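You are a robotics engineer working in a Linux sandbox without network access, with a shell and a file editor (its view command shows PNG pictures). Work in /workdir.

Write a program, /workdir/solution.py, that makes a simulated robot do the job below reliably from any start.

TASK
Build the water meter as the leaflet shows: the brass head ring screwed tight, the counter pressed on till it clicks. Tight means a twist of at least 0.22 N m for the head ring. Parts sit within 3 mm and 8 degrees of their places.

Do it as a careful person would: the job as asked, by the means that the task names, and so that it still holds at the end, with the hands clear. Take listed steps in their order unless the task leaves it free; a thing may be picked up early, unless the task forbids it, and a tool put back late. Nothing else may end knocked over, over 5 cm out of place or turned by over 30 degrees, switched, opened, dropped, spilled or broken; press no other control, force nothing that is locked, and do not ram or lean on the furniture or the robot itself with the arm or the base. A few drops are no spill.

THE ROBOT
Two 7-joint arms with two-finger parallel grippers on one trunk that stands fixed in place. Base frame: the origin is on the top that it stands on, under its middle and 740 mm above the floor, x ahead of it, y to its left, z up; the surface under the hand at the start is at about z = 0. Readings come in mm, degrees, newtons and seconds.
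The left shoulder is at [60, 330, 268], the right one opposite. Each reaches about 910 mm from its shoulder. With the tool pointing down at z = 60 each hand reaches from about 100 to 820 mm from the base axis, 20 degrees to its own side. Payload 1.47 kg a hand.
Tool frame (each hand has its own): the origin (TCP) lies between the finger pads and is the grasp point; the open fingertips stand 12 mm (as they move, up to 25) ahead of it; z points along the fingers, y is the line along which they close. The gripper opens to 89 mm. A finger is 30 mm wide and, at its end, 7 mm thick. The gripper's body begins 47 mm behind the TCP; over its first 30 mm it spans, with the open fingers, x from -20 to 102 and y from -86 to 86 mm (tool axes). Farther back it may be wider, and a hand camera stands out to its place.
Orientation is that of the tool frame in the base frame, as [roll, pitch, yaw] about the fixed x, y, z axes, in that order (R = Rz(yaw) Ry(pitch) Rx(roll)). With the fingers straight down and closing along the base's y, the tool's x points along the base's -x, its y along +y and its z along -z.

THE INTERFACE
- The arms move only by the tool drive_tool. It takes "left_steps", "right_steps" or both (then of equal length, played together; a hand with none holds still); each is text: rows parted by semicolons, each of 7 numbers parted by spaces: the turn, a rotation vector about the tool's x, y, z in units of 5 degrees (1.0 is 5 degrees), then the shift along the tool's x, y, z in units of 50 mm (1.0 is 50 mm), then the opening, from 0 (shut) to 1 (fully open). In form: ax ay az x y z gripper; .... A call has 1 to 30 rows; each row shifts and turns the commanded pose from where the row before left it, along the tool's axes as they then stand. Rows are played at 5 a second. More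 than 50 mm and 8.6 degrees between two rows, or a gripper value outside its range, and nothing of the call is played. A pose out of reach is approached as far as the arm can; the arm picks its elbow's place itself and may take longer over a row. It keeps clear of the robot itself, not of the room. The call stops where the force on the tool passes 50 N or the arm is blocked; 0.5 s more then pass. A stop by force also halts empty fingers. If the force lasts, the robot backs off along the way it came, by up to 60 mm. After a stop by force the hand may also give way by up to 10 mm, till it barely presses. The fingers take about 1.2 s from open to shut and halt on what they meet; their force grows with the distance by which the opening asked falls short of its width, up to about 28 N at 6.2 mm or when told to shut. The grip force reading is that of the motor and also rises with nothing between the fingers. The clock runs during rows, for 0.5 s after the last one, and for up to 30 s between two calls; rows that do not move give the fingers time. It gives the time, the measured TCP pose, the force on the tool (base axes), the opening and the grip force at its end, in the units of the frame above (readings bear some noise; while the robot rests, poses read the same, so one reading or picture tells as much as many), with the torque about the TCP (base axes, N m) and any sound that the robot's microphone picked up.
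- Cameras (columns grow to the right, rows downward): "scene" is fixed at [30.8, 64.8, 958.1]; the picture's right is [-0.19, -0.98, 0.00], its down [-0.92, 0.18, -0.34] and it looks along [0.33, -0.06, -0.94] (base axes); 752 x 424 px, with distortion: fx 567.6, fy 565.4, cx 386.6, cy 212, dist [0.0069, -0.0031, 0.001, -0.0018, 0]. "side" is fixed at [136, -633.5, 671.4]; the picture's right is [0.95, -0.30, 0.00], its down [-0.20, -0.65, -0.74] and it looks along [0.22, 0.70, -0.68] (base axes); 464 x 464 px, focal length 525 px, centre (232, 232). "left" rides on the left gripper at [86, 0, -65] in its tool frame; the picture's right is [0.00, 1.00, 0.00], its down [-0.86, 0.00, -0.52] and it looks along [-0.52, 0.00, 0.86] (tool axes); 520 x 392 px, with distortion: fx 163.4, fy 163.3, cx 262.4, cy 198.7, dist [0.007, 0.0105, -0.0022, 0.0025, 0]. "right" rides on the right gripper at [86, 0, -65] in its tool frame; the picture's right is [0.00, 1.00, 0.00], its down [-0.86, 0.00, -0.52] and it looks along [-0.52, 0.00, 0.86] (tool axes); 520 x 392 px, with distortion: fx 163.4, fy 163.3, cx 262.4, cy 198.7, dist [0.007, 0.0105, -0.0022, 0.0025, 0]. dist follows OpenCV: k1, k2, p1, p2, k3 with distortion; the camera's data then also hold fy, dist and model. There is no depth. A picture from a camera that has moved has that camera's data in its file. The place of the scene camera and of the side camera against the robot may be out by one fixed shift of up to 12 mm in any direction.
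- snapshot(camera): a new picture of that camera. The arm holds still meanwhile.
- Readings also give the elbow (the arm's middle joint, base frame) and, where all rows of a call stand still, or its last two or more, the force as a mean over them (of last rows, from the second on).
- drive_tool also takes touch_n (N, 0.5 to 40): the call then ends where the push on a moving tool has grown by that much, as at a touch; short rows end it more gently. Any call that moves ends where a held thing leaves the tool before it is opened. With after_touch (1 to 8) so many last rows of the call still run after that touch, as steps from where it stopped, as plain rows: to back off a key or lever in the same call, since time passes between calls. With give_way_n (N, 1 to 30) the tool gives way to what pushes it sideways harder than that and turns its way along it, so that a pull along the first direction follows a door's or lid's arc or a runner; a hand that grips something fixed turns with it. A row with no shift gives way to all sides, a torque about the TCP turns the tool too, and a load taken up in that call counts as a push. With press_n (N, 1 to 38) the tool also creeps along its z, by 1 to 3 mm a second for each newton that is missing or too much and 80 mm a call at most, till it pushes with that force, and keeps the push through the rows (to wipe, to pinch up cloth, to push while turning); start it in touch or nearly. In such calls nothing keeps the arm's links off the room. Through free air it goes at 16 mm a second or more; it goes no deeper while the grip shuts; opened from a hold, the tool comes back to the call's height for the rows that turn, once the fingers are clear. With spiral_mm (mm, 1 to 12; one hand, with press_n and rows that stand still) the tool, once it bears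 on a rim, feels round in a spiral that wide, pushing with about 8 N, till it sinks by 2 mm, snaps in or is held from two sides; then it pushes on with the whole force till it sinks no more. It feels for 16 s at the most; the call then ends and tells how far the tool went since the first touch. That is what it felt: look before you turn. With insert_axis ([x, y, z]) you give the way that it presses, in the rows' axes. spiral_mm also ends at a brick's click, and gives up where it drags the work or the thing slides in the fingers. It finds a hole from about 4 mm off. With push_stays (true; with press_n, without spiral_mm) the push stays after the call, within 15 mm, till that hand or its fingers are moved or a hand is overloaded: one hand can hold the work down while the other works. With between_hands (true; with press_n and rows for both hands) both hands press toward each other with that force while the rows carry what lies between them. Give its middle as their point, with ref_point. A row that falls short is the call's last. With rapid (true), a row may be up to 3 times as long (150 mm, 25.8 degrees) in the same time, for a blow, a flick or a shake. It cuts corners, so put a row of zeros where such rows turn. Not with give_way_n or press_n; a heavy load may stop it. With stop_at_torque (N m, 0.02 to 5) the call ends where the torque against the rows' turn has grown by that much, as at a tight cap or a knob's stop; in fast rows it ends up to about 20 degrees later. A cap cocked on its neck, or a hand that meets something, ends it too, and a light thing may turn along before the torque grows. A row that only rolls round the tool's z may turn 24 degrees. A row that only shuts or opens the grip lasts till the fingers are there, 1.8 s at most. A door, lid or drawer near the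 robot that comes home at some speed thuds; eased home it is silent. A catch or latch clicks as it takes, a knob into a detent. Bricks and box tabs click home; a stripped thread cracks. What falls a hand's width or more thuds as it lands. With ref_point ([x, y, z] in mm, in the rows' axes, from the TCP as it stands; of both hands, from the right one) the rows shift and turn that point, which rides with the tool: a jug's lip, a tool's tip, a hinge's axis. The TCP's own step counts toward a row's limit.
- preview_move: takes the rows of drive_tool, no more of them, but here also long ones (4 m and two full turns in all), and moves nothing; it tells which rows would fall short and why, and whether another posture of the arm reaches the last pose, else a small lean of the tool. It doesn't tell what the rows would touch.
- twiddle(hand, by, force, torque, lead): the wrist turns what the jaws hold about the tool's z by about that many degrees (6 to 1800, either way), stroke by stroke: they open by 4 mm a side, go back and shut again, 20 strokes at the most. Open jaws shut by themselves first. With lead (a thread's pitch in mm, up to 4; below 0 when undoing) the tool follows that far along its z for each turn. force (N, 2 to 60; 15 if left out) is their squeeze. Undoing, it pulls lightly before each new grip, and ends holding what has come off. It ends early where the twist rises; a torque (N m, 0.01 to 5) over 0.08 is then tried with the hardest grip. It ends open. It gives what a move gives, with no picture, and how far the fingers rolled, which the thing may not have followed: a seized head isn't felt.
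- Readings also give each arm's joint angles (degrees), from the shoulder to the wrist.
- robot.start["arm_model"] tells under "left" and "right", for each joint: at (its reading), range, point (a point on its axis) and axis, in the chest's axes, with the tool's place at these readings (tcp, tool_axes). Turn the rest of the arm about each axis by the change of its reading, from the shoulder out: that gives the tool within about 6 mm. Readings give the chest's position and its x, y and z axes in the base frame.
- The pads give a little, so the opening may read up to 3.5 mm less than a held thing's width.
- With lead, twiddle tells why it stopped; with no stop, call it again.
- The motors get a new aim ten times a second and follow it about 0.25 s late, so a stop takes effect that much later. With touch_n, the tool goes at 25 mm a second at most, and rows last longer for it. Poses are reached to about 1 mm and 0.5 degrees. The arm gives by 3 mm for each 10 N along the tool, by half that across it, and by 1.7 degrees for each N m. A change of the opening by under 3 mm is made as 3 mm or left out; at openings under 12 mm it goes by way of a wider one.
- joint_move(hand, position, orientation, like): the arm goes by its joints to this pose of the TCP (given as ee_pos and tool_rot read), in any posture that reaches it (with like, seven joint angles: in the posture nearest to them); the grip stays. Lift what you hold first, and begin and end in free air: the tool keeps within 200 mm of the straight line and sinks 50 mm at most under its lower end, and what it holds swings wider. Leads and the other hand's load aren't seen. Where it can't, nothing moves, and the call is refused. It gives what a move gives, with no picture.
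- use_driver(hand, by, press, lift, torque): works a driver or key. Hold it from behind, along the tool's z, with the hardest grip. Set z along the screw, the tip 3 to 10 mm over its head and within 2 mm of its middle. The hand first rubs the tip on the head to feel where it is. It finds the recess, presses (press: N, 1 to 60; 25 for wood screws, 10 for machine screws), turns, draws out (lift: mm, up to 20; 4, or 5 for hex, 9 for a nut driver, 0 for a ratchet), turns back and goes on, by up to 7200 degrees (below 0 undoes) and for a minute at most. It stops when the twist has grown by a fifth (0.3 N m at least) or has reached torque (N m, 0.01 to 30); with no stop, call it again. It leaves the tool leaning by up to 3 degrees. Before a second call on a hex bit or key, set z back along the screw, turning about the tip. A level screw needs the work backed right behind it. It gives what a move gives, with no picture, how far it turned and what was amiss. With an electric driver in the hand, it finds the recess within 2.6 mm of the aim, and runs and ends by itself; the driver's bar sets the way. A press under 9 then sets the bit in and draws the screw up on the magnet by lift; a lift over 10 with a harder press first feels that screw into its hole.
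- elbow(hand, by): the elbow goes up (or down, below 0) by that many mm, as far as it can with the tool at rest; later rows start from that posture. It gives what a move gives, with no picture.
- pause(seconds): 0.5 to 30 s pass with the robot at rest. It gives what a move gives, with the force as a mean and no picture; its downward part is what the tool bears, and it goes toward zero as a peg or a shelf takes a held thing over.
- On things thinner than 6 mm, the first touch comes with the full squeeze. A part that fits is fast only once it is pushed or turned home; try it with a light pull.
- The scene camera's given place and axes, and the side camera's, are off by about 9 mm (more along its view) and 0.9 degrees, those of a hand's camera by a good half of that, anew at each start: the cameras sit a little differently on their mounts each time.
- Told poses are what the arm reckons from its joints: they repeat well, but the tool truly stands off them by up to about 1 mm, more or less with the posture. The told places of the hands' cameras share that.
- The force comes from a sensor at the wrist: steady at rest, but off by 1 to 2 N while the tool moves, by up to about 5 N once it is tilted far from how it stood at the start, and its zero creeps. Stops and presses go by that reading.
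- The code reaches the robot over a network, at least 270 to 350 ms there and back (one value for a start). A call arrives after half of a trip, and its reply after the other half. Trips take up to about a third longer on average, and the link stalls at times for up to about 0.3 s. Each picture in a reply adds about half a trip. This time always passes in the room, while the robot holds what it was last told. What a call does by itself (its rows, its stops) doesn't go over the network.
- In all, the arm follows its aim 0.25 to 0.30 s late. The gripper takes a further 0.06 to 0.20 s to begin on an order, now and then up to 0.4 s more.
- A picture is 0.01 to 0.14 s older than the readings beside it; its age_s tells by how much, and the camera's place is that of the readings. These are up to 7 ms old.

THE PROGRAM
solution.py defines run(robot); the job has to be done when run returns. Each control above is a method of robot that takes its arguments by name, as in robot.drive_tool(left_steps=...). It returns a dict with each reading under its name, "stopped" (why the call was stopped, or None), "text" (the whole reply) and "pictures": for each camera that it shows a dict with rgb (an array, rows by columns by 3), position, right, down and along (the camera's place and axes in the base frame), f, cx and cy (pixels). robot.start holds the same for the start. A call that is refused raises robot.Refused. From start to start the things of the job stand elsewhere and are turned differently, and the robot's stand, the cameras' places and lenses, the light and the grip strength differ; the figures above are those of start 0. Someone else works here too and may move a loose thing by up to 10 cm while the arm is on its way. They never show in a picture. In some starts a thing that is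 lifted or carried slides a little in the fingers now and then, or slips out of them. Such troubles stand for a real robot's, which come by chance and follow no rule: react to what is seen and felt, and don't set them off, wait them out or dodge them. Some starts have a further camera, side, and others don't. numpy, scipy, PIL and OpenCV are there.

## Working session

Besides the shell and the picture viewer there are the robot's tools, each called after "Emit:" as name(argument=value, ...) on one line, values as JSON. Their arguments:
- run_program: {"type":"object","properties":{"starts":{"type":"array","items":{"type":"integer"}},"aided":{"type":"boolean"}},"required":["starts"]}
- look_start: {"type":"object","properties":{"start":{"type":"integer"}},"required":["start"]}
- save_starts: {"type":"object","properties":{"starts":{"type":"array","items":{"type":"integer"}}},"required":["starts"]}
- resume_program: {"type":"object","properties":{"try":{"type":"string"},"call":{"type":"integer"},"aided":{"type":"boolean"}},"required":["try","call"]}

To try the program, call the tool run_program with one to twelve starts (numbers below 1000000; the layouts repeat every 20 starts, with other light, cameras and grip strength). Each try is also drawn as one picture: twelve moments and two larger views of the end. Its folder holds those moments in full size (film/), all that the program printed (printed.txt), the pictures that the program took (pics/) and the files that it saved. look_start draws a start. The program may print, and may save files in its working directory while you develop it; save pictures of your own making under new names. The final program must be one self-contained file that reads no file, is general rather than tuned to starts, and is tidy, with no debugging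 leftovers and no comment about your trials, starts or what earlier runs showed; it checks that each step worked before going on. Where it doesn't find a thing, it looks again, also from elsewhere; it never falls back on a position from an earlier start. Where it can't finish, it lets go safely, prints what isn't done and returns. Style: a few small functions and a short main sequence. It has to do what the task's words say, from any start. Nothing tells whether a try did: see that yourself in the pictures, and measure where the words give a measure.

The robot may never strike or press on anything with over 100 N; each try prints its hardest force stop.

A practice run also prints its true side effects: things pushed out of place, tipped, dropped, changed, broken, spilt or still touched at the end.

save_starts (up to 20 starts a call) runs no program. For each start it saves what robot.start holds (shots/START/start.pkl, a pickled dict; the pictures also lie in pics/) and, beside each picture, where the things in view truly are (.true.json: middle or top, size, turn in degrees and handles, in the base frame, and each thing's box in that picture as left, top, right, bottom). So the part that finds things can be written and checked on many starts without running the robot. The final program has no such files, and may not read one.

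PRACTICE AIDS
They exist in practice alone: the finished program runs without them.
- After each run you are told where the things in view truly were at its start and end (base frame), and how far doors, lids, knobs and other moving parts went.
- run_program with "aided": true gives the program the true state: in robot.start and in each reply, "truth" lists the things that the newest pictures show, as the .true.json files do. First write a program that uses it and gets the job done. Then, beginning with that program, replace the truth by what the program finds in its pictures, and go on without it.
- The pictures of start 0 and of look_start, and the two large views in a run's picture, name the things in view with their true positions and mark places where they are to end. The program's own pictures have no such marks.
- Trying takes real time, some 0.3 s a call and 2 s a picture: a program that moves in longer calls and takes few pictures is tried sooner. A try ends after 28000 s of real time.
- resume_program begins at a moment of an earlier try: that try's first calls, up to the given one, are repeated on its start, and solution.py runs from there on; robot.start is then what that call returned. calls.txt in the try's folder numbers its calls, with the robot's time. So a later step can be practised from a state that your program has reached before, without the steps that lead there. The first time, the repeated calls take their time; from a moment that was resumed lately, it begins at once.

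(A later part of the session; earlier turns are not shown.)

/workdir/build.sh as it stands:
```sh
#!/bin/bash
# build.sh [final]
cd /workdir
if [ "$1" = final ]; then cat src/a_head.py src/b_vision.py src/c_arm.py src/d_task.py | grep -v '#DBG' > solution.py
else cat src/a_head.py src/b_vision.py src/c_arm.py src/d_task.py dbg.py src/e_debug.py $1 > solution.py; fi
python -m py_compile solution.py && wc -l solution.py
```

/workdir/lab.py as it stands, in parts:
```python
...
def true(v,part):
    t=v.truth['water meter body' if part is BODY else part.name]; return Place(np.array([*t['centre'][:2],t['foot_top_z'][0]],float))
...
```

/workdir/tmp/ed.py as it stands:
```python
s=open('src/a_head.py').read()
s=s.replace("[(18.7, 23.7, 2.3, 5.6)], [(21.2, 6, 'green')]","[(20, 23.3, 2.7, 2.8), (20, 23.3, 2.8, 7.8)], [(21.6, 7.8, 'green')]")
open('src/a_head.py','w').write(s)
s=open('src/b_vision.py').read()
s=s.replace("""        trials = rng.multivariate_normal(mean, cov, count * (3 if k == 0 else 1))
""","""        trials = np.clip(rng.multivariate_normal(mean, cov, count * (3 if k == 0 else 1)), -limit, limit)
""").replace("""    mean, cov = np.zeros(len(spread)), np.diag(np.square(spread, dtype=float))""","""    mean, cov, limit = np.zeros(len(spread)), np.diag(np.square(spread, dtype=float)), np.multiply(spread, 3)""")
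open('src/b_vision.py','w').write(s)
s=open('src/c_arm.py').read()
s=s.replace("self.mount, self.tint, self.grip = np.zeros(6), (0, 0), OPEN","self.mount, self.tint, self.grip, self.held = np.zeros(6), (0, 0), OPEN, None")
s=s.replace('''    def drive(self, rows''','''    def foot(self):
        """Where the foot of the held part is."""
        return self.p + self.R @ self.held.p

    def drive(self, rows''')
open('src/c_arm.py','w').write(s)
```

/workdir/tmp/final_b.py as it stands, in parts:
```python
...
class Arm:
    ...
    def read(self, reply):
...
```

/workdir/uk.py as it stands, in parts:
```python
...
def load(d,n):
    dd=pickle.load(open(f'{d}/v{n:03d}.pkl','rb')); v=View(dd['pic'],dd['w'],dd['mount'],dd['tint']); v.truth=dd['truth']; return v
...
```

View /workdir/runs/094_start238/film.png

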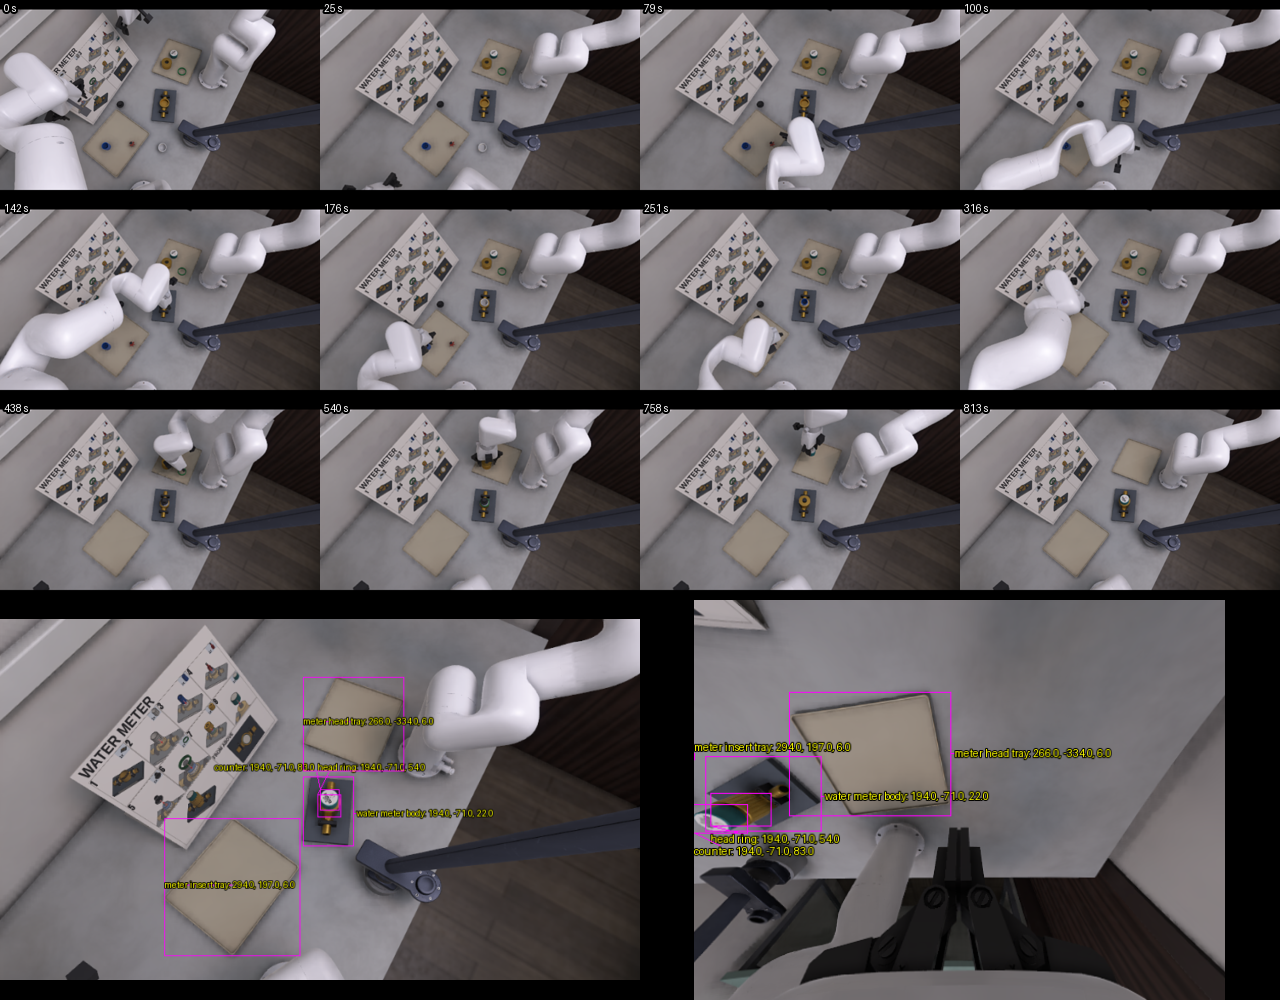

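```bash
cd /workdir && cat > solution.py <<'EOF'
def run(robot):
    print(robot.start['stopped'])
    print(robot.start['text'])
EOF
```

```text
(no output)
```

Emit:
resume_program(try="094_start238", call=419)

```text
start 238: the program ran to its end; ended at 801 s after 0 calls; force stops 1, the hardest at 50 N; side effects: wm counter is still touched; picture: runs/095_start238/film.png
truly, at the start (base frame, mm): water meter body middle [193.0, -70.0, 22.0], turned 115.0 degrees; strainer basket middle [94.0, 116.0, 17.0], turned -28.0 degrees; measuring chamber middle [314.0, 240.0, 26.0], turned 178.0 degrees; impeller middle [222.0, 172.0, 29.0], turned 20.0 degrees; chamber cover middle [385.0, 39.0, 13.0], turned -164.0 degrees; sealing ring middle [211.0, -286.0, 9.0], turned -82.0 degrees; head ring middle [302.0, -278.0, 22.0], turned -82.0 degrees; counter middle [301.0, -353.0, 17.0], turned -107.0 degrees; water meter leaflet middle [540.0, -15.0, 133.0], turned -88.0 degrees; meter insert tray middle [294.0, 197.0, 6.0], turned -95.0 degrees; meter head tray middle [266.0, -334.0, 6.0], turned -82.0 degrees
truly, at the end (base frame, mm): water meter body middle [194.0, -71.0, 22.0], turned 115.0 degrees; strainer basket middle [194.0, -70.0, 36.0], turned 122.0 degrees; measuring chamber middle [194.0, -70.0, 42.0], turned 121.0 degrees; impeller middle [194.0, -70.0, 50.0], turned -3.0 degrees; chamber cover middle [194.0, -71.0, 70.0], turned 154.0 degrees; sealing ring middle [194.0, -71.0, 48.0], turned 22.0 degrees; head ring middle [194.0, -71.0, 54.0], turned -37.0 degrees; counter middle [194.0, -71.0, 83.0], turned -29.0 degrees; meter head tray middle [266.0, -334.0, 6.0], turned -82.0 degrees; meter insert tray middle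 [294.0, 197.0, 6.0], turned -95.0 degrees; water meter leaflet middle [540.0, -15.0, 133.0], turned -88.0 degrees
None
clock: 801.2
left_ee_pos: [289.9, 490.0, 270.5]
left_tool_rot: [180.0, 0.1, -90.1]
left_ft_force: [0.1, -0.4, 0.2]
left_mean force: [0.15, -0.38, 0.21]
left_ft_torque: [0.05, 0.01, 0.0]
left_width: 31.6
left_gripper_force: 0.1
left_joint angles: [26.7, -58.8, -41.0, 141.3, -34.3, 89.9, -87.7]
left_elbow: [-129.9, 464.2, 453.9]
right_ee_pos: [192.9, -70.7, 119.8]
right_tool_rot: [179.9, 0.1, 69.8]
right_ft_force: [-2.1, -8.9, 22.7]
right_mean force: [-1.92, -8.04, 20.63]
right_ft_torque: [-0.33, 0.14, 0.03]
right_width: 0.0
right_gripper_force: 22.5
right_joint angles: [78.5, -26.9, -16.7, 160.8, -10.6, 45.7, 1.2]
right_elbow: [56.9, -419.1, 552.1]
right joints allow a turn about the tool's z of: [230.0, -210.0]
chest position: [0.1, 0.1, 267.8]
chest axes: [[1.0, 0.0, 0.0001], [0.0, 1.0, 0.0], [-0.0001, 0.0, 1.0]]
heard: snap
stops so far: 1, the hardest at 50 N
```

Emit:
resume_program(try="094_start238", call=345)

```text
start 238: the program ran to its end; ended at 608 s after 0 calls; force stops 1, the hardest at 50 N; side effects: none; picture: runs/096_start238/film.png
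truly, at the start (base frame, mm): water meter body middle [193.0, -70.0, 22.0], turned 115.0 degrees; strainer basket middle [94.0, 116.0, 17.0], turned -28.0 degrees; measuring chamber middle [314.0, 240.0, 26.0], turned 178.0 degrees; impeller middle [222.0, 172.0, 29.0], turned 20.0 degrees; chamber cover middle [385.0, 39.0, 13.0], turned -164.0 degrees; sealing ring middle [211.0, -286.0, 9.0], turned -82.0 degrees; head ring middle [302.0, -278.0, 22.0], turned -82.0 degrees; counter middle [301.0, -353.0, 17.0], turned -107.0 degrees; water meter leaflet middle [540.0, -15.0, 133.0], turned -88.0 degrees; meter insert tray middle [294.0, 197.0, 6.0], turned -95.0 degrees; meter head tray middle [266.0, -334.0, 6.0], turned -82.0 degrees
truly, at the end (base frame, mm): water meter body middle [194.0, -71.0, 22.0], turned 115.0 degrees; strainer basket middle [194.0, -70.0, 37.0], turned 122.0 degrees; measuring chamber middle [194.0, -70.0, 42.0], turned 121.0 degrees; impeller middle [194.0, -70.0, 50.0], turned -3.0 degrees; chamber cover middle [194.0, -71.0, 70.0], turned 154.0 degrees; sealing ring middle [194.0, -71.0, 48.0], turned 22.0 degrees; head ring middle [194.0, -71.0, 58.0], turned -20.0 degrees; counter middle [301.0, -353.0, 17.0], turned -107.0 degrees; meter head tray middle [266.0, -334.0, 6.0], turned -82.0 degrees; meter insert tray middle [294.0, 197.0, 6.0], turned -95.0 degrees; water meter leaflet middle [540.0, -15.0, 133.0], turned -88.0 degrees
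None
clock: 607.9
left_ee_pos: [290.0, 490.0, 270.5]
left_tool_rot: [180.0, 0.1, -90.1]
left_ft_force: [0.1, -0.1, 0.3]
left_mean force: [0.07, -0.04, 0.37]
left_ft_torque: [0.01, 0.01, 0.0]
left_width: 31.6
left_gripper_force: 0.1
left_joint angles: [26.7, -58.8, -41.0, 141.3, -34.3, 90.0, -87.6]
left_elbow: [-129.9, 464.2, 453.9]
right_ee_pos: [193.5, -72.0, 77.8]
right_tool_rot: [179.9, 0.2, 59.9]
right_ft_force: [0.3, 0.2, 0.0]
right_mean force: [0.36, 0.19, -0.08]
right_ft_torque: [-0.03, 0.05, 0.02]
right_width: 66.8
right_gripper_force: 0.1
right_joint angles: [66.1, -18.6, -3.9, 163.8, -2.3, 34.9, 4.5]
right_elbow: [45.9, -371.1, 562.1]
chest position: [0.1, 0.1, 267.8]
chest axes: [[1.0, 0.0, 0.0], [0.0, 1.0, 0.0], [0.0, 0.0, 1.0]]
stops so far: 1, the hardest at 50 N
```

Emit:
resume_program(try="094_start238", call=160)

```text
start 238: the program ran to its end; ended at 300 s after 0 calls; force stops 0; side effects: wm chamber is still touched; wm impeller is still touched; picture: runs/097_start238/film.png
truly, at the start (base frame, mm): water meter body middle [193.0, -70.0, 22.0], turned 115.0 degrees; strainer basket middle [94.0, 116.0, 17.0], turned -28.0 degrees; measuring chamber middle [314.0, 240.0, 26.0], turned 178.0 degrees; impeller middle [222.0, 172.0, 29.0], turned 20.0 degrees; chamber cover middle [385.0, 39.0, 13.0], turned -164.0 degrees; sealing ring middle [211.0, -286.0, 9.0], turned -82.0 degrees; head ring middle [302.0, -278.0, 22.0], turned -82.0 degrees; counter middle [301.0, -353.0, 17.0], turned -107.0 degrees; water meter leaflet middle [540.0, -15.0, 133.0], turned -88.0 degrees; meter insert tray middle [294.0, 197.0, 6.0], turned -95.0 degrees; meter head tray middle [266.0, -334.0, 6.0], turned -82.0 degrees
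truly, at the end (base frame, mm): water meter body middle [193.0, -70.0, 22.0], turned 115.0 degrees; strainer basket middle [193.0, -70.0, 36.0], turned 122.0 degrees; measuring chamber middle [194.0, -70.0, 42.0], turned 122.0 degrees; impeller middle [194.0, -70.0, 55.0], turned -6.0 degrees; chamber cover middle [385.0, 39.0, 13.0], turned -164.0 degrees; sealing ring middle [211.0, -286.0, 9.0], turned -82.0 degrees; head ring middle [302.0, -278.0, 22.0], turned -82.0 degrees; counter middle [301.0, -353.0, 17.0], turned -107.0 degrees; meter head tray middle [266.0, -334.0, 6.0], turned -82.0 degrees; meter insert tray middle [294.0, 197.0, 6.0], turned -95.0 degrees; water meter leaflet middle [540.0, -15.0, 133.0], turned -88.0 degrees
stopped in row 3 (left hand): it sank and bears again, or is held from two sides; the commanded pose is now the measured one
clock: 299.7
left_ee_pos: [192.6, -67.7, 88.0]
left_tool_rot: [-179.9, 1.2, -60.1]
left_ft_force: [0.2, 0.4, 1.4]
left_mean force: [-0.19, 0.56, 5.26]
left_ft_torque: [-0.04, 0.05, 0.0]
left_width: 10.8
left_gripper_force: 28.1
left_joint angles: [101.4, 5.0, -29.8, 137.1, 4.1, 39.8, 8.4]
left_elbow: [72.1, 255.2, 555.9]
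right_ee_pos: [290.1, -489.7, 269.7]
right_tool_rot: [-179.8, -0.1, -0.3]
right_ft_force: [-0.1, 0.2, -0.2]
right_mean force: [-0.11, 0.21, -0.27]
right_ft_torque: [-0.03, -0.02, 0.0]
right_width: 88.8
right_gripper_force: 0.1
right_joint angles: [7.9, -48.1, -31.3, 142.9, -22.8, 81.4, -10.4]
right_elbow: [-123.1, -383.1, 497.1]
left joints allow a turn about the tool's z of: [180.0, -170.0]
the left tool went since the first touch: [-2.8, 3.4, -31.9]
chest position: [0.1, 0.1, 267.8]
chest axes: [[1.0, 0.0, 0.0], [0.0, 1.0, 0.0], [0.0, 0.0, 1.0]]
stopped in row 3 (left hand): it sank and bears again, or is held from two sides; the commanded pose is now the measured one
```

Emit:
resume_program(try="094_start238", call=283)

```text
start 238: the program ran to its end; ended at 502 s after 0 calls; force stops 0; side effects: none; picture: runs/098_start238/film.png
truly, at the start (base frame, mm): water meter body middle [193.0, -70.0, 22.0], turned 115.0 degrees; strainer basket middle [94.0, 116.0, 17.0], turned -28.0 degrees; measuring chamber middle [314.0, 240.0, 26.0], turned 178.0 degrees; impeller middle [222.0, 172.0, 29.0], turned 20.0 degrees; chamber cover middle [385.0, 39.0, 13.0], turned -164.0 degrees; sealing ring middle [211.0, -286.0, 9.0], turned -82.0 degrees; head ring middle [302.0, -278.0, 22.0], turned -82.0 degrees; counter middle [301.0, -353.0, 17.0], turned -107.0 degrees; water meter leaflet middle [540.0, -15.0, 133.0], turned -88.0 degrees; meter insert tray middle [294.0, 197.0, 6.0], turned -95.0 degrees; meter head tray middle [266.0, -334.0, 6.0], turned -82.0 degrees
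truly, at the end (base frame, mm): water meter body middle [193.0, -70.0, 22.0], turned 115.0 degrees; strainer basket middle [193.0, -70.0, 37.0], turned 122.0 degrees; measuring chamber middle [194.0, -70.0, 43.0], turned 122.0 degrees; impeller middle [194.0, -70.0, 50.0], turned -3.0 degrees; chamber cover middle [306.0, 5.0, 13.0], turned -177.0 degrees; sealing ring middle [195.0, -68.0, 53.0], turned 26.0 degrees; head ring middle [302.0, -278.0, 22.0], turned -82.0 degrees; counter middle [301.0, -353.0, 17.0], turned -107.0 degrees; meter head tray middle [266.0, -334.0, 6.0], turned -82.0 degrees; meter insert tray middle [294.0, 197.0, 6.0], turned -95.0 degrees; water meter leaflet middle [540.0, -15.0, 133.0], turned -88.0 degrees
None
clock: 501.9
left_ee_pos: [290.0, 489.8, 270.1]
left_tool_rot: [180.0, 0.1, -90.3]
left_ft_force: [0.1, -0.1, 0.2]
left_ft_torque: [0.01, 0.03, 0.0]
left_width: 31.9
left_gripper_force: 0.1
left_joint angles: [26.8, -58.8, -41.1, 141.4, -34.3, 89.9, -87.7]
left_elbow: [-130.1, 465.0, 453.1]
right_ee_pos: [204.4, -66.3, 90.7]
right_tool_rot: [-174.0, 0.1, 106.7]
right_ft_force: [0.2, -0.2, -0.2]
right_ft_torque: [0.01, 0.03, 0.0]
right_width: 43.9
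right_gripper_force: 0.0
right_joint angles: [78.8, -16.7, -20.8, 157.6, -2.7, 42.6, -45.5]
right_elbow: [71.0, -370.0, 562.9]
right joints allow a turn about the tool's z of: [230.0, -170.0]
chest position: [0.1, 0.1, 267.8]
chest axes: [[1.0, 0.0, 0.0], [0.0, 1.0, 0.0], [0.0, 0.0, 1.0]]
```

Emit:
resume_program(try="094_start238", call=331)

```text
start 238: the program ran to its end; ended at 583 s after 0 calls; force stops 0; side effects: wm head is still touched; picture: runs/099_start238/film.png
truly, at the start (base frame, mm): water meter body middle [193.0, -70.0, 22.0], turned 115.0 degrees; strainer basket middle [94.0, 116.0, 17.0], turned -28.0 degrees; measuring chamber middle [314.0, 240.0, 26.0], turned 178.0 degrees; impeller middle [222.0, 172.0, 29.0], turned 20.0 degrees; chamber cover middle [385.0, 39.0, 13.0], turned -164.0 degrees; sealing ring middle [211.0, -286.0, 9.0], turned -82.0 degrees; head ring middle [302.0, -278.0, 22.0], turned -82.0 degrees; counter middle [301.0, -353.0, 17.0], turned -107.0 degrees; water meter leaflet middle [540.0, -15.0, 133.0], turned -88.0 degrees; meter insert tray middle [294.0, 197.0, 6.0], turned -95.0 degrees; meter head tray middle [266.0, -334.0, 6.0], turned -82.0 degrees
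truly, at the end (base frame, mm): water meter body middle [193.0, -70.0, 22.0], turned 115.0 degrees; strainer basket middle [193.0, -70.0, 37.0], turned 122.0 degrees; measuring chamber middle [194.0, -70.0, 43.0], turned 122.0 degrees; impeller middle [194.0, -70.0, 50.0], turned -3.0 degrees; chamber cover middle [306.0, 5.0, 13.0], turned -177.0 degrees; sealing ring middle [194.0, -71.0, 48.0], turned 20.0 degrees; head ring middle [196.0, -71.0, 67.0], turned -23.0 degrees; counter middle [301.0, -353.0, 17.0], turned -107.0 degrees; meter head tray middle [266.0, -334.0, 6.0], turned -82.0 degrees; meter insert tray middle [294.0, 197.0, 6.0], turned -95.0 degrees; water meter leaflet middle [540.0, -15.0, 133.0], turned -88.0 degrees
stopped in row 22 (right hand): the force on the tool changed by as much as was asked; the commanded pose now lies on the row's line, as far along as the tool got
clock: 582.9
left_ee_pos: [290.0, 489.8, 270.1]
left_tool_rot: [180.0, 0.1, -90.3]
left_ft_force: [0.1, -0.1, 0.3]
left_ft_torque: [0.01, 0.01, 0.01]
left_width: 31.9
left_gripper_force: 0.1
left_joint angles: [26.7, -58.8, -41.1, 141.4, -34.3, 89.9, -87.7]
left_elbow: [-130.1, 464.0, 454.1]
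right_ee_pos: [195.9, -70.4, 84.9]
right_tool_rot: [-180.0, 0.2, 10.0]
right_ft_force: [0.2, 0.4, -1.7]
right_ft_torque: [-0.06, 0.03, 0.0]
right_width: 54.0
right_gripper_force: 27.4
right_joint angles: [65.1, -19.6, -3.1, 163.2, -1.5, 36.5, 53.4]
right_elbow: [42.0, -375.0, 561.9]
right joints allow a turn about the tool's z of: [170.0, -270.0]
chest position: [0.1, 0.1, 267.8]
chest axes: [[1.0, 0.0, 0.0], [0.0, 1.0, 0.0], [0.0, 0.0, 1.0]]
stopped in row 22 (right hand): the force on the tool changed by as much as was asked; the commanded pose now lies on the row's line, as far along as the tool got
```

Emit:
resume_program(try="094_start238", call=332)

```text
start 238: the program ran to its end; ended at 590 s after 0 calls; force stops 0; side effects: wm head is still touched; picture: runs/100_start238/film.png
truly, at the start (base frame, mm): water meter body middle [193.0, -70.0, 22.0], turned 115.0 degrees; strainer basket middle [94.0, 116.0, 17.0], turned -28.0 degrees; measuring chamber middle [314.0, 240.0, 26.0], turned 178.0 degrees; impeller middle [222.0, 172.0, 29.0], turned 20.0 degrees; chamber cover middle [385.0, 39.0, 13.0], turned -164.0 degrees; sealing ring middle [211.0, -286.0, 9.0], turned -82.0 degrees; head ring middle [302.0, -278.0, 22.0], turned -82.0 degrees; counter middle [301.0, -353.0, 17.0], turned -107.0 degrees; water meter leaflet middle [540.0, -15.0, 133.0], turned -88.0 degrees; meter insert tray middle [294.0, 197.0, 6.0], turned -95.0 degrees; meter head tray middle [266.0, -334.0, 6.0], turned -82.0 degrees
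truly, at the end (base frame, mm): water meter body middle [193.0, -70.0, 22.0], turned 115.0 degrees; strainer basket middle [194.0, -71.0, 37.0], turned 122.0 degrees; measuring chamber middle [194.0, -70.0, 43.0], turned 121.0 degrees; impeller middle [194.0, -70.0, 50.0], turned -3.0 degrees; chamber cover middle [306.0, 5.0, 13.0], turned -177.0 degrees; sealing ring middle [194.0, -71.0, 48.0], turned 22.0 degrees; head ring middle [193.0, -70.0, 58.0], turned -24.0 degrees; counter middle [301.0, -353.0, 17.0], turned -107.0 degrees; meter head tray middle [266.0, -334.0, 6.0], turned -82.0 degrees; meter insert tray middle [294.0, 197.0, 6.0], turned -95.0 degrees; water meter leaflet middle [540.0, -15.0, 133.0], turned -88.0 degrees
stopped in row 3 (right hand): it sank and bears again, or is held from two sides; the commanded pose is now the measured one
clock: 589.5
left_ee_pos: [290.0, 489.8, 270.1]
left_tool_rot: [180.0, 0.1, -90.3]
left_ft_force: [-0.1, 0.1, 0.3]
left_mean force: [0.06, 0.01, 0.34]
left_ft_torque: [-0.02, -0.01, 0.0]
left_width: 31.9
left_gripper_force: 0.1
left_joint angles: [26.7, -58.8, -41.1, 141.4, -34.3, 89.9, -87.7]
left_elbow: [-129.9, 464.2, 453.9]
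right_ee_pos: [194.1, -69.8, 76.6]
right_tool_rot: [180.0, 0.0, 9.8]
right_ft_force: [1.3, 2.2, -3.3]
right_mean force: [-0.64, 0.21, 3.64]
right_ft_torque: [-0.06, 0.04, 0.01]
right_width: 54.0
right_gripper_force: 27.6
right_joint angles: [64.7, -17.9, -2.2, 163.6, -1.2, 34.3, 53.8]
right_elbow: [44.9, -367.1, 563.1]
right joints allow a turn about the tool's z of: [170.0, -270.0]
the right tool went since the first touch: [-1.2, -0.1, -1.6]
chest position: [0.1, 0.1, 267.8]
chest axes: [[1.0, 0.0, 0.0], [0.0, 1.0, 0.0], [0.0, 0.0, 1.0]]
stopped in row 3 (right hand): it sank and bears again, or is held from two sides; the commanded pose is now the measured one
```

```bash
cd /workdir && cp tmp/final_b.py solution.py; ls runs/094_start234/pics | grep png | tr '\n' ' ' | cut -c1-1500; awk '{printf "%s:%s%s ", $1,$2,substr($4,1,1)} END{print ""}' runs/094_start234/calls.txt | fold -w 200 | sed -n 12,24p
```

```text
000_left.png 000_right.png 000_scene.png 000_side.png 011_left.png 015_left.png 018_left.png 022_left.png 028_right.png 032_right.png 036_right.png 039_right.png 047_left.png 056_left.png 060_left.png 068_left.png 086_left.png 095_left.png 1002_left.png 1006_left.png 1011_right.png 1014_right.png 1017_right.png 1021_right.png 1024_right.png 1027_right.png 1030_right.png 1034_right.png 1037_right.png 1041_right.png 1045_right.png 1052_right.png 1060_left.png 1063_left.png 1066_left.png 1070_left.png 1076_right.png 1079_right.png 1082_right.png 1086_right.png 1089_right.png 108_left.png 1092_right.png 1105_right.png 1108_right.png 1111_right.png 1115_right.png 1118_right.png 1124_right.png 1127_right.png 113_left.png 1140_right.png 1143_right.png 1147_right.png 1152_left.png 1155_left.png 1159_left.png 1163_left.png 1168_right.png 116_left.png 1172_right.png 1175_right.png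 1179_right.png 1182_right.png 1185_right.png 1188_right.png 1191_right.png 1195_right.png 1198_right.png 1203_right.png 1206_right.png 1209_right.png 1213_right.png 1216_right.png 1223_right.png 1226_right.png 122_left.png 1237_right.png 1240_right.png 1244_right.png 1247_right.png 1250_right.png 1253_right.png 1259_left.png 1262_left.png 1265_left.png 1269_left.png 1274_right.png 1278_right.png 1281_right.png 1285_right.png 1289_right.png 1292_right.png 1295_right.png 1300_left.png 1303_left.png 1306_left.png 130_left.png 1310_left.png 1315_right.png 1319_right.png 1322_right.png 1326_right.png 1329_right.pn
86.9j 216:388.2p 217:388.6s 218:391.9d 219:396.8j 220:399.3j 221:401.7j 222:403.2p 223:403.5s 224:405.4d 225:406.7p 226:407.1s 227:409.1d 228:413.0d 229:414.4p 230:415.7p 231:416.1s 232:418.8d 233:420
.0d 234:422.9d 235:425.2d 236:427.6d 237:429.9d 238:431.3p 239:431.7s 240:434.4d 241:436.7d 242:441.1d 243:442.4p 244:443.7d 245:445.0p 246:446.8d 247:448.9d 248:451.2j 249:454.3j 250:456.2j 251:457.5
p 252:457.9s 253:461.8j 254:463.1p 255:463.4s 256:467.0j 257:468.9j 258:470.2p 259:470.6s 260:476.9j 261:478.9d 262:480.5j 263:482.9j 264:484.2p 265:484.6s 266:487.2j 267:488.6p 268:488.9s 269:491.7j 
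270:493.1p 271:493.4s 272:494.9j 273:496.9j 274:498.2p 275:498.5s 276:501.6j 277:504.0d 278:505.9j 279:507.2p 280:507.6s 281:509.3j 282:511.8j 283:513.2p 284:513.6s 285:516.6j 286:518.0p 287:518.3s 28
8:519.9j 289:521.8j 290:523.1p 291:523.5s 292:538.5j 293:539.8p 294:540.2s 295:546.8j 296:548.2p 297:548.5s 298:555.2j 299:556.3d 300:558.6j 301:559.9p 302:560.2s 303:562.5j 304:563.8p 305:564.1s 306:
566.9j 307:568.3p 308:568.6s 309:570.1j 310:571.8j 311:573.1p 312:573.5s 313:576.6j 314:577.7d 315:579.4j 316:580.7p 317:581.1s 318:582.8j 319:585.1j 320:586.5p 321:586.8s 322:589.8j 323:591.1p 324:59
1.5s 325:593.1j 326:594.9j 327:596.2p 328:596.6s 329:614.1j 330:615.5p 331:615.9s 332:621.6j 333:623.0p 334:623.3s 335:629.1j 336:630.4p 337:630.8s 338:636.6j 339:637.9p 340:638.2s 341:644.7j 342:646.
0p 343:646.4s 344:652.1j 345:653.4p 346:653.8s 347:656.5j 348:657.8p 349:658.2s 350:660.9j 351:662.2p 352:662.5s 353:673.0d 354:674.5d 355:676.2j 356:677.8j 357:679.2j 358:680.6j 359:682.0p 360:682.3s
 361:684.0d 362:685.4p 363:685.7s 364:687.4d 365:690.3d 366:691.6p 367:693.0d 368:694.4p 369:696.5d 370:698.6j 371:700.7j 372:702.6j 373:704.0p 374:704.4s 375:708.2j 376:709.5p 377:709.9s 378:713.4j 3
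79:715.2j 380:716.6p 381:716.9s 382:723.5j 383:724.5d 384:727.0j 385:728.3p 386:728.7s 387:731.1j 388:732.5p 389:732.8s 390:735.6j 391:737.0p 392:737.4s 393:739.0j 394:740.8j 395:742.1p 396:742.4s 397
:745.5j 398:747.8d 399:751.1j 400:752.4p 401:752.7s 402:754.6j 403:756.9j 404:758.2p 405:758.6s 406:761.6j 407:763.0p 408:763.3s 409:765.0j 410:766.9j 411:768.2p 412:768.6s 413:793.0j 414:794.3p 415:7
94.7s 416:801.2j 417:802.6p 418:803.0s 419:809.5j 420:810.8p 421:811.1s 422:817.9j 423:819.2p 424:819.6s 425:826.6j 426:828.0p 427:828.4s 428:836.9j 429:838.2p 430:838.6s 431:841.4j 432:842.7p 433:843
.1s 434:845.9j 435:847.2p 436:847.6s 437:858.7d 438:860.2d 439:862.0j 440:863.6j 441:865.0j 442:866.4p 443:866.7s 444:868.5d 445:869.8p 446:870.2s 447:872.0d 448:874.7d 449:876.1p 450:877.5d 451:878.9
```

```bash
cd /workdir && python - <<'EOF'
import glob,cv2,numpy as np
fs=sorted(glob.glob('runs/094_start234/pics/*_right.png'),key=lambda f:int(f.split('/')[-1].split('_')[0]))
fs=[f for f in fs if 240<=int(f.split('/')[-1].split('_')[0])<=345][:12]
tiles=[]
for f in fs:
    im=(255*(cv2.imread(f)[40:340,60:460]/255.)**.7).astype(np.uint8).copy(); cv2.putText(im,f.split('/')[-1][:4],(2,12),0,.45,(0,255,255),1); tiles.append(im)
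while len(tiles)%4: tiles.append(0*tiles[0])
cv2.imwrite('tmp/a.png',np.vstack([np.hstack(tiles[i:i+4]) for i in range(0,len(tiles),4)]))
EOF
```

```text
(no output)
```

View /workdir/tmp/a.png

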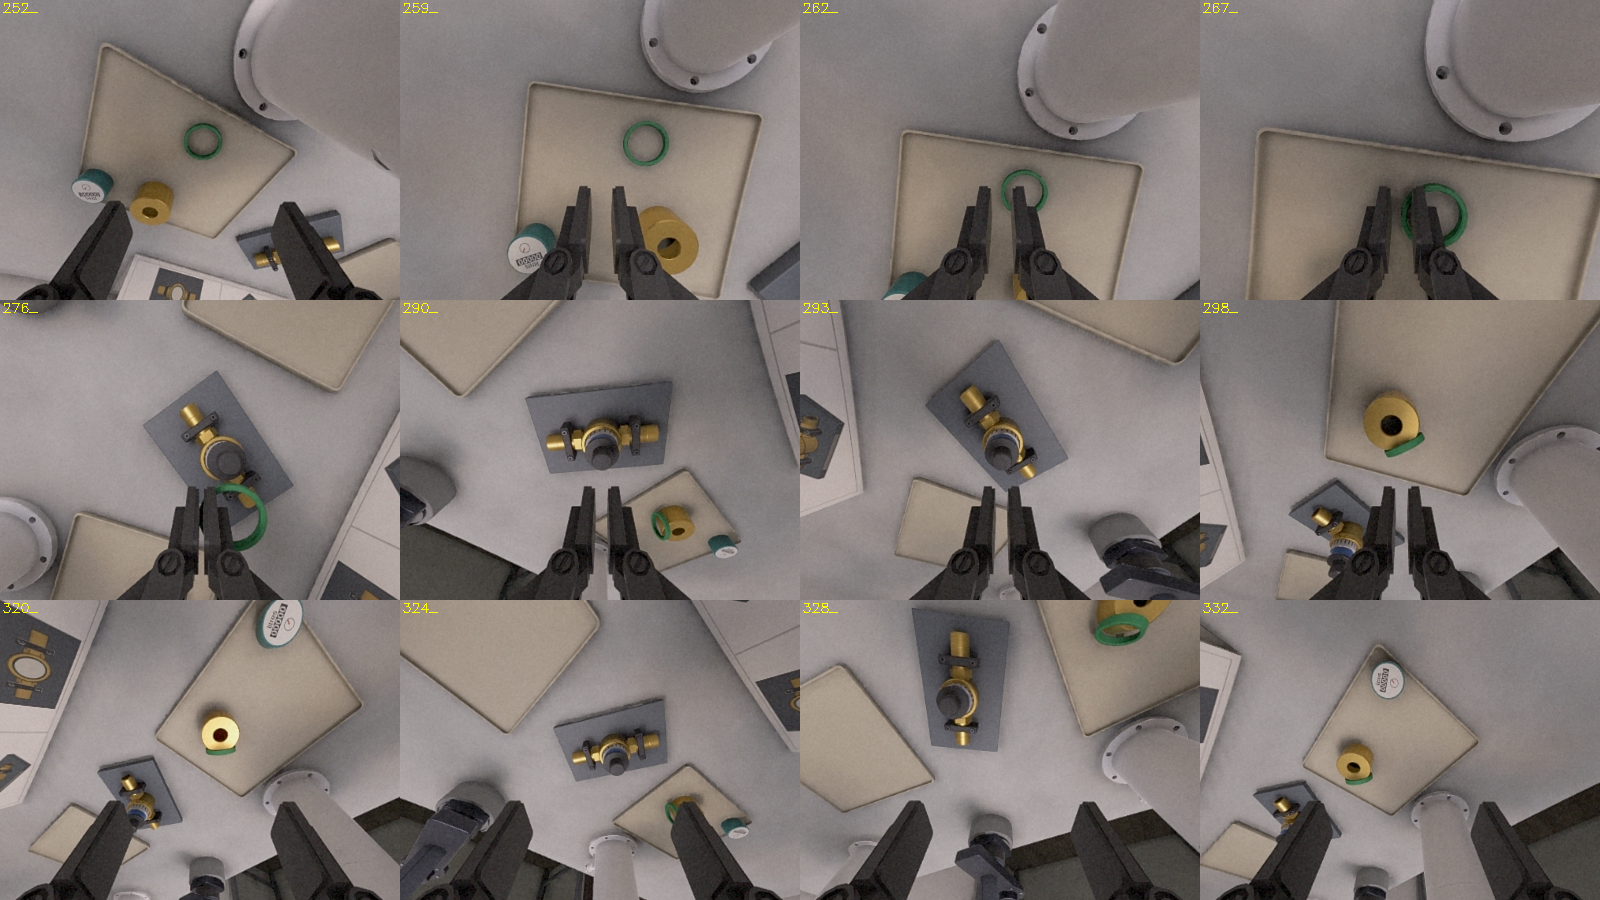

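```bash
cd /workdir && cat dbg.py src/e_debug.py ed.py lg.sh; grep -n "DBG" src/*.py | cut -c1-220; ls x*.py; cat x8.py | head -40
```

```text
def overlay(v, part, place, others=(), half=60, zoom=2, gamma=.6):
    E = outline(part, (v.eye - place.p) @ place.R); X = E[:, :3] @ place.R.T + place.p
    X = X[in_sight(v, X, [(part, place), *others])]
    im = (255 * (np.clip(v.rgb, 0, 255) / 255) ** gamma).astype(np.uint8)[..., ::-1].copy()
    cv2.drawContours(im, cv2.findContours(np.uint8(v.free), cv2.RETR_LIST, cv2.CHAIN_APPROX_SIMPLE)[0], -1, (0, 255, 0), 1)
    c = np.clip(v.project(place.p + place.R[:, 2] * height(part) / 2), 0, [1039, 783]).astype(int)
    im = cv2.copyMakeBorder(im, half, half, half, half, 0)[c[1]:c[1] + 2 * half, c[0]:c[0] + 2 * half]
    im = cv2.resize(im, None, fx=zoom, fy=zoom, interpolation=cv2.INTER_CUBIC)
    for u, w in (v.project(X) - c + half + 0.5) * zoom - 0.5: im[int(np.clip(round(w), 0, len(im) - 1)), int(np.clip(round(u), 0, len(im) - 1))] = (255, 0, 255)
    cv2.putText(im, f'{part.name[:6]} {place.score:.1f} {place.p.round().astype(int)}', (2, 12), 0, .4, (0, 255, 255), 1)
    return im
import pickle, time
np.set_printoptions(suppress=True, precision=2, linewidth=200)
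TRUTH, SHOTS, CLOCK = {}, [], [0]
def log(*a):
    with open('log.txt', 'a') as f: print(*a, file=f)
def note_reply(arm):
    r = arm.reply; CLOCK[0] = r.get('clock')
    ex = {k: r[k] for k in ('stopped', 'heard', 'fingers rolled', 'strokes') if r.get(k)}
    if r.get('truth'): note_truth(r)
    if ex: log('   *', r.get('clock'), arm.side, arm.p.round(1), 'w', arm.width, 'F', r[arm.side + '_ft_force'], str(ex).replace('the force on the tool changed by as much as was asked', 'touch').split('; the commanded')[0].replace("{'stopped': ", '')[:200])
def note_truth(reply):
    TRUTH.clear(); TRUTH.update({t['name']: t for t in reply.get('truth', [])})
def note_picture(arm, picture):
    SHOTS.append(dict(pic=picture, w=arm.width, mount=arm.mount, tint=arm.tint, truth=dict(TRUTH), side=arm.side, aim=arm.aim))
    pickle.dump(SHOTS[-1], open(f'v{len(SHOTS):03d}.pkl', 'wb')); SHOTS[-1] = None
def compare(tag, part, place, views=(), *extra, model=None):
    t = TRUTH.get('water meter body' if part is BODY else part.name)
    mid = place.p + place.R[:, 2] * (22 if part is BODY else height(part) / 2)
    txt = f"err {(mid - t['centre']).round(1)} tt {t['tilt']}" if t else ''
    log(f'v{len(SHOTS):03d} {tag:7s}{part.name[:9]:10s} q {place.score:.2f} p {place.p.round(1)} t {np.degrees(np.arccos(np.clip(place.R[2, 2], -1, 1))):.0f}', txt, *extra)
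    for i, v in enumerate(views):
        cv2.imwrite(f'o{len(SHOTS):03d}_{tag}{i}.jpg', overlay(v, model or part, place, half=90, zoom=1.5))
def mark(tag, cell, part):
    log('== mark', tag, part.name, CLOCK[0])
    state = dict(clock=CLOCK[0], front=cell.front, bare=cell.bare, centre=cell.centre, built=len(cell.built), places={k: tuple(v) for k, v in cell.places.items()},
                 arms=[(a.mount, a.tint, a.grip, a.held and tuple(a.held), a.aim) for a in cell.arms], q=[a.q for a in cell.arms])
    pickle.dump(state, open(f'state_{tag}_{[p.name for p in STEPS].index(part.name)}_{CLOCK[0]:.0f}.pkl', 'wb'))
def restore(robot, state):
    cell = Cell(robot); cell.half_width = 840; cell.front, cell.centre = state['front'], state['centre']
    cell.built = ([BODY] + STEPS)[:state['built']]; cell.places = {k: Place(*v) for k, v in state['places'].items()}
    cell.bare = state.get('bare', np.array([250, 150, 3.]))
    for a, (mount, tint, grip, held, aim) in zip(cell.arms, state['arms']):
        a.mount, a.tint, a.grip, a.held, a.aim = mount, tint, grip, held and Place(*held), aim
    return cell
def truly(arm, part, tag=''):
    arm.picture(); t = TRUTH.get(part.name)
    log('   true', tag, t and (t['centre'], t['foot_top_z'], t['tilt']), 'tcp', arm.p.round(1), 'w', arm.width, arm.reply[arm.side + '_gripper_force'])
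def go_on(cell):
    going = True
    while going and cell.todo():
        going = persist(cell, build)
    persist(cell, withdraw)
V,A,T,H='src/b_vision.py','src/c_arm.py','src/d_task.py','src/a_head.py'
def sub(f,a,b):
    s=open(f).read(); assert s.count(a)==1,(f,a,s.count(a)); open(f,'w').write(s.replace(a,b))
def swap(f,first,nxt,new):
    s=open(f).read(); assert s.count(first)==1,(first,s.count(first)); i=s.index(first); j=s.index(nxt,i+1) if nxt else len(s)
    open(f,'w').write(s[:i]+new+s[j:])
#!/bin/bash
# lg.sh RUN FROMPATTERN NLINES [exclude]
grep -v -E "${4:-survey|mount|down}" runs/$1/log.txt | sed -E 's/ +/ /g; s/ F \[[^]]*\]//; s/stopped in row [0-9]+ \((left|right) hand\): //' | cut -c1-170 | awk -v p="$2" '$0~p{f=1} f' | head -$3
src/b_vision.py:53:        self.rgb = rgb  #DBG
src/c_arm.py:120:        note_reply(self)  #DBG
src/c_arm.py:178:            if attempt: log('rise short', self.p)  #DBG
src/c_arm.py:190:        note_truth(reply)  #DBG
src/c_arm.py:195:        note_picture(self, picture)  #DBG
src/c_arm.py:308:                if self.held: log('   posture', (self.q - q).round(), np.linalg.norm(self.p - p).round())  #DBG
src/c_arm.py:313:                    log('refused', q.round(), self.room(q[None]), np.allclose(q, stops[-1]))  #DBG
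src/c_arm.py:330:            if plan is None: log('no route', k)  #DBG
src/d_task.py:64:        log('mount', arm.side, arm.mount, arm.tint)  #DBG
src/d_task.py:87:    compare('survey', BODY, body)  #DBG
src/d_task.py:93:        compare('survey', part, cell.places[part.name])  #DBG
src/d_task.py:117:        log('   open', openness(views, part, place), openness(views, part, reverse))  #DBG
src/d_task.py:119:    compare('rests', part, place, views, len(views), place.R[:, 2])  #DBG
src/d_task.py:145:            if place.score > 0.4: compare('find', part, place, [view])  #DBG
src/d_task.py:230:    log('approach', arm.side, 'tried', len(options), 'trouble', trouble.min().round(), trouble.max().round(), 'price', price[chosen].round(), R[chosen][:, 2], offsets[chosen], 'room', arm.room(arm.q[Non
src/d_task.py:244:    compare('level', part, level, views, np.round(each, 2), round(tilted.score / level.score, 2))  #DBG
src/d_task.py:245:    if place is tilted: compare('tilted', part, tilted)  #DBG
src/d_task.py:279:    log('down', (arm.p - goal).round(1))  #DBG
src/d_task.py:284:    mark('grip', cell, part)  #DBG
src/d_task.py:334:    compare('same', part, same, [view]); compare('slid', part, slid, [view])  #DBG
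src/d_task.py:346:    compare('meter', BODY, found, [view], model=meter)  #DBG
src/d_task.py:350:        compare('meter2', BODY, found, [view], model=meter)  #DBG
src/d_task.py:372:        log('   miss', (arm.foot()[2] - level).round(1))  #DBG
src/d_task.py:384:    log('   hang', (arm.foot()[2] - level).round(1))  #DBG
src/d_task.py:398:            mark('lower', cell, part)  #DBG
src/d_task.py:406:    truly(arm, part, 'release')  #DBG
src/d_task.py:421:    compare('seated', part, place, views)  #DBG
src/d_task.py:441:    truly(arm, SEAL, 'level')  #DBG
src/d_task.py:443:    truly(arm, SEAL, 'pushed')  #DBG
src/d_task.py:455:        compare('caught', SEAL, seal, views)  #DBG
src/d_task.py:477:    log('   tamp', short.round(1))  #DBG
src/d_task.py:478:    truly(arm, part, 'tamped')  #DBG
src/d_task.py:491:    compare('ring', HEAD, ring, [view])  #DBG
src/d_task.py:511:    compare('counter', COUNTER, counter, [view])  #DBG
src/d_task.py:517:            log('pressed', force, arm.p, arm.reply[arm.side + '_ft_force'], arm.reply['text'].split('clock')[0][:300])  #DBG
src/d_task.py:520:    truly(arm, COUNTER, 'clicked')  #DBG
src/d_task.py:528:    mark('build', cell, part)  #DBG
src/d_task.py:541:    mark('fasten', cell, part)  #DBG
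src/d_task.py:578:            log('STUCK', trouble)  #DBG
x.py
x1.py
x2.py
x3.py
x4.py
x5.py
x6.py
x7.py
x8.py
# scene maker: lays each part on its side by the leaflet once
real_insert, DROPPED = insert, {SEAL.name}
def insert(cell, arm, part):
    if part.name in DROPPED: return real_insert(cell, arm, part)
    DROPPED.add(part.name)
    r = np.random.default_rng(int(cell.centre[0]) + len(cell.built))
    leaflet = LEAF[0]
    spot = np.array([leaflet - 77 - r.uniform(45, 60), cell.centre[1] + r.uniform(60, 120) * arm.outward, 8])
    front, cell.front = cell.front, leaflet - 50
    R = facing(np.array([90, -90]) + r.uniform(-15, 15), -60)
    axes = R[0] @ arm.held.R
    down = spot - R @ middle(part, arm.held) + UP * (lowest(part, axes) + axes[2, 2] * height(part) / 2 + 8)
    over = down + UP * (max(cell.top(), 55) + 15)
    q, k, price = arm.postures(np.stack([over, down], 1), R)
    try:
        k = k[arm.travel(q, price, floor=over[0, 2] - 8, tilt=90)]
    finally:
        cell.front = front
    arm.home_in(down[k], step=4)
    log('SCENE drop', part.name, arm.foot().round())
    cell.places[part.name], arm.held = Place(arm.foot() * [1, 1, 0], score=1), None
    arm.set_grip(part.width + 10); arm.rest(); arm.rest()
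    truly(arm, part, 'dropped')
    raise Slipped('SCENE')
real_run, LEAF = run, []
def run(robot):
    LEAF.append([t['centre'][0] for t in robot.start['truth'] if 'leaflet' in t['name']][0])
    real_run(robot)
```

```bash
cd /workdir && cp -r src tmp/src_bak8 && ./build.sh >/dev/null && cat > va.py <<'EOF'
import json,sys,numpy as np,cv2
from solution import *
def pic(run,name):
    j=json.load(open(f'runs/{run}/pics/{name}.json')); 
    d={k:(np.array(v) if isinstance(v,list) else v) for k,v in j.items()}
    d['rgb']=cv2.imread(f'runs/{run}/pics/{name}.png')[...,::-1]; return d
if __name__=='__main__':
    p=pic('094_start234','252_right'); print({k:v for k,v in p.items() if k!='rgb'})
EOF
python va.py; grep -h "truly" -r runs/094_start234/*.txt | head -2; python - <<'EOF'
import pickle,glob
for f in glob.glob('/workdir/shots/14/pics/*scene.true.json')[:1]: print(open(f).read()[:1500])
EOF
```

```text
{'position': array([ 107.4, -409.9,  199.9]), 'right': array([-0.5 ,  0.87, -0.  ]), 'down': array([0.74, 0.43, 0.52]), 'along': array([ 0.45,  0.26, -0.85]), 'f': 163.4, 'cx': 262.4, 'cy': 198.7, 'fy': 163.3, 'dist': array([ 0.01,  0.01, -0.  ,  0.  ,  0.  ]), 'model': 'radial', 'age_s': 0.035}
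{"time_s": 0.0, "things": [{"name": "water meter body", "centre": [283.0, -121.0, 22.0], "size": [170.0, 110.0, 44.0], "yaw": 146.0, "tilt": 0, "foot_top_z": [0.0, 44.0], "box": [374, 183, 461, 250]}, {"name": "strainer basket", "centre": [49.0, 81.0, 17.0], "size": [37.0, 37.0, 33.0], "yaw": 10.0, "tilt": 0, "foot_top_z": [0.0, 33.0], "box": [279, 156, 299, 175]}, {"name": "measuring chamber", "centre": [265.0, 44.0, 26.0], "size": [31.0, 31.0, 41.0], "yaw": -172.0, "tilt": 0, "foot_top_z": [5.0, 46.0], "box": [378, 140, 392, 159]}, {"name": "impeller", "centre": [230.0, 210.0, 29.0], "size": [25.0, 22.0, 47.0], "yaw": -90.0, "tilt": 0, "foot_top_z": [5.0, 52.0], "box": [343, 84, 354, 100]}, {"name": "chamber cover", "centre": [272.0, 141.0, 18.0], "size": [36.0, 36.0, 26.0], "yaw": -115.0, "tilt": 0, "foot_top_z": [5.0, 31.0], "box": [367, 107, 383, 121]}, {"name": "sealing ring", "centre": [184.0, -364.0, 9.0], "size": [47.0, 47.0, 8.0], "yaw": -118.0, "tilt": 0, "foot_top_z": [5.0, 13.0], "box": [400, 327, 423, 351]}, {"name": "head ring", "centre": [298.0, -381.0, 22.0], "size": [55.0, 55.0, 34.0], "yaw": 166.0, "tilt": 0, "foot_top_z": [5.0, 39.0], "box": [453, 314, 483, 342]}, {"name": "counter", "centre": [314.0, -463.0, 17.0], "size": [43.0, 43.0, 24.0], "yaw": -61.0, "tilt": 0, "foot_top_z": [5.0, 29.0], "box": [478, 354, 501, 377]}, {"name": "meter insert tray", "centre": [296.0, 128.0, 6.0], "size": [240.0, 210.0, 11.0], "yaw": -96.0, "tilt": 0, "foot_top_z": [0.0
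```

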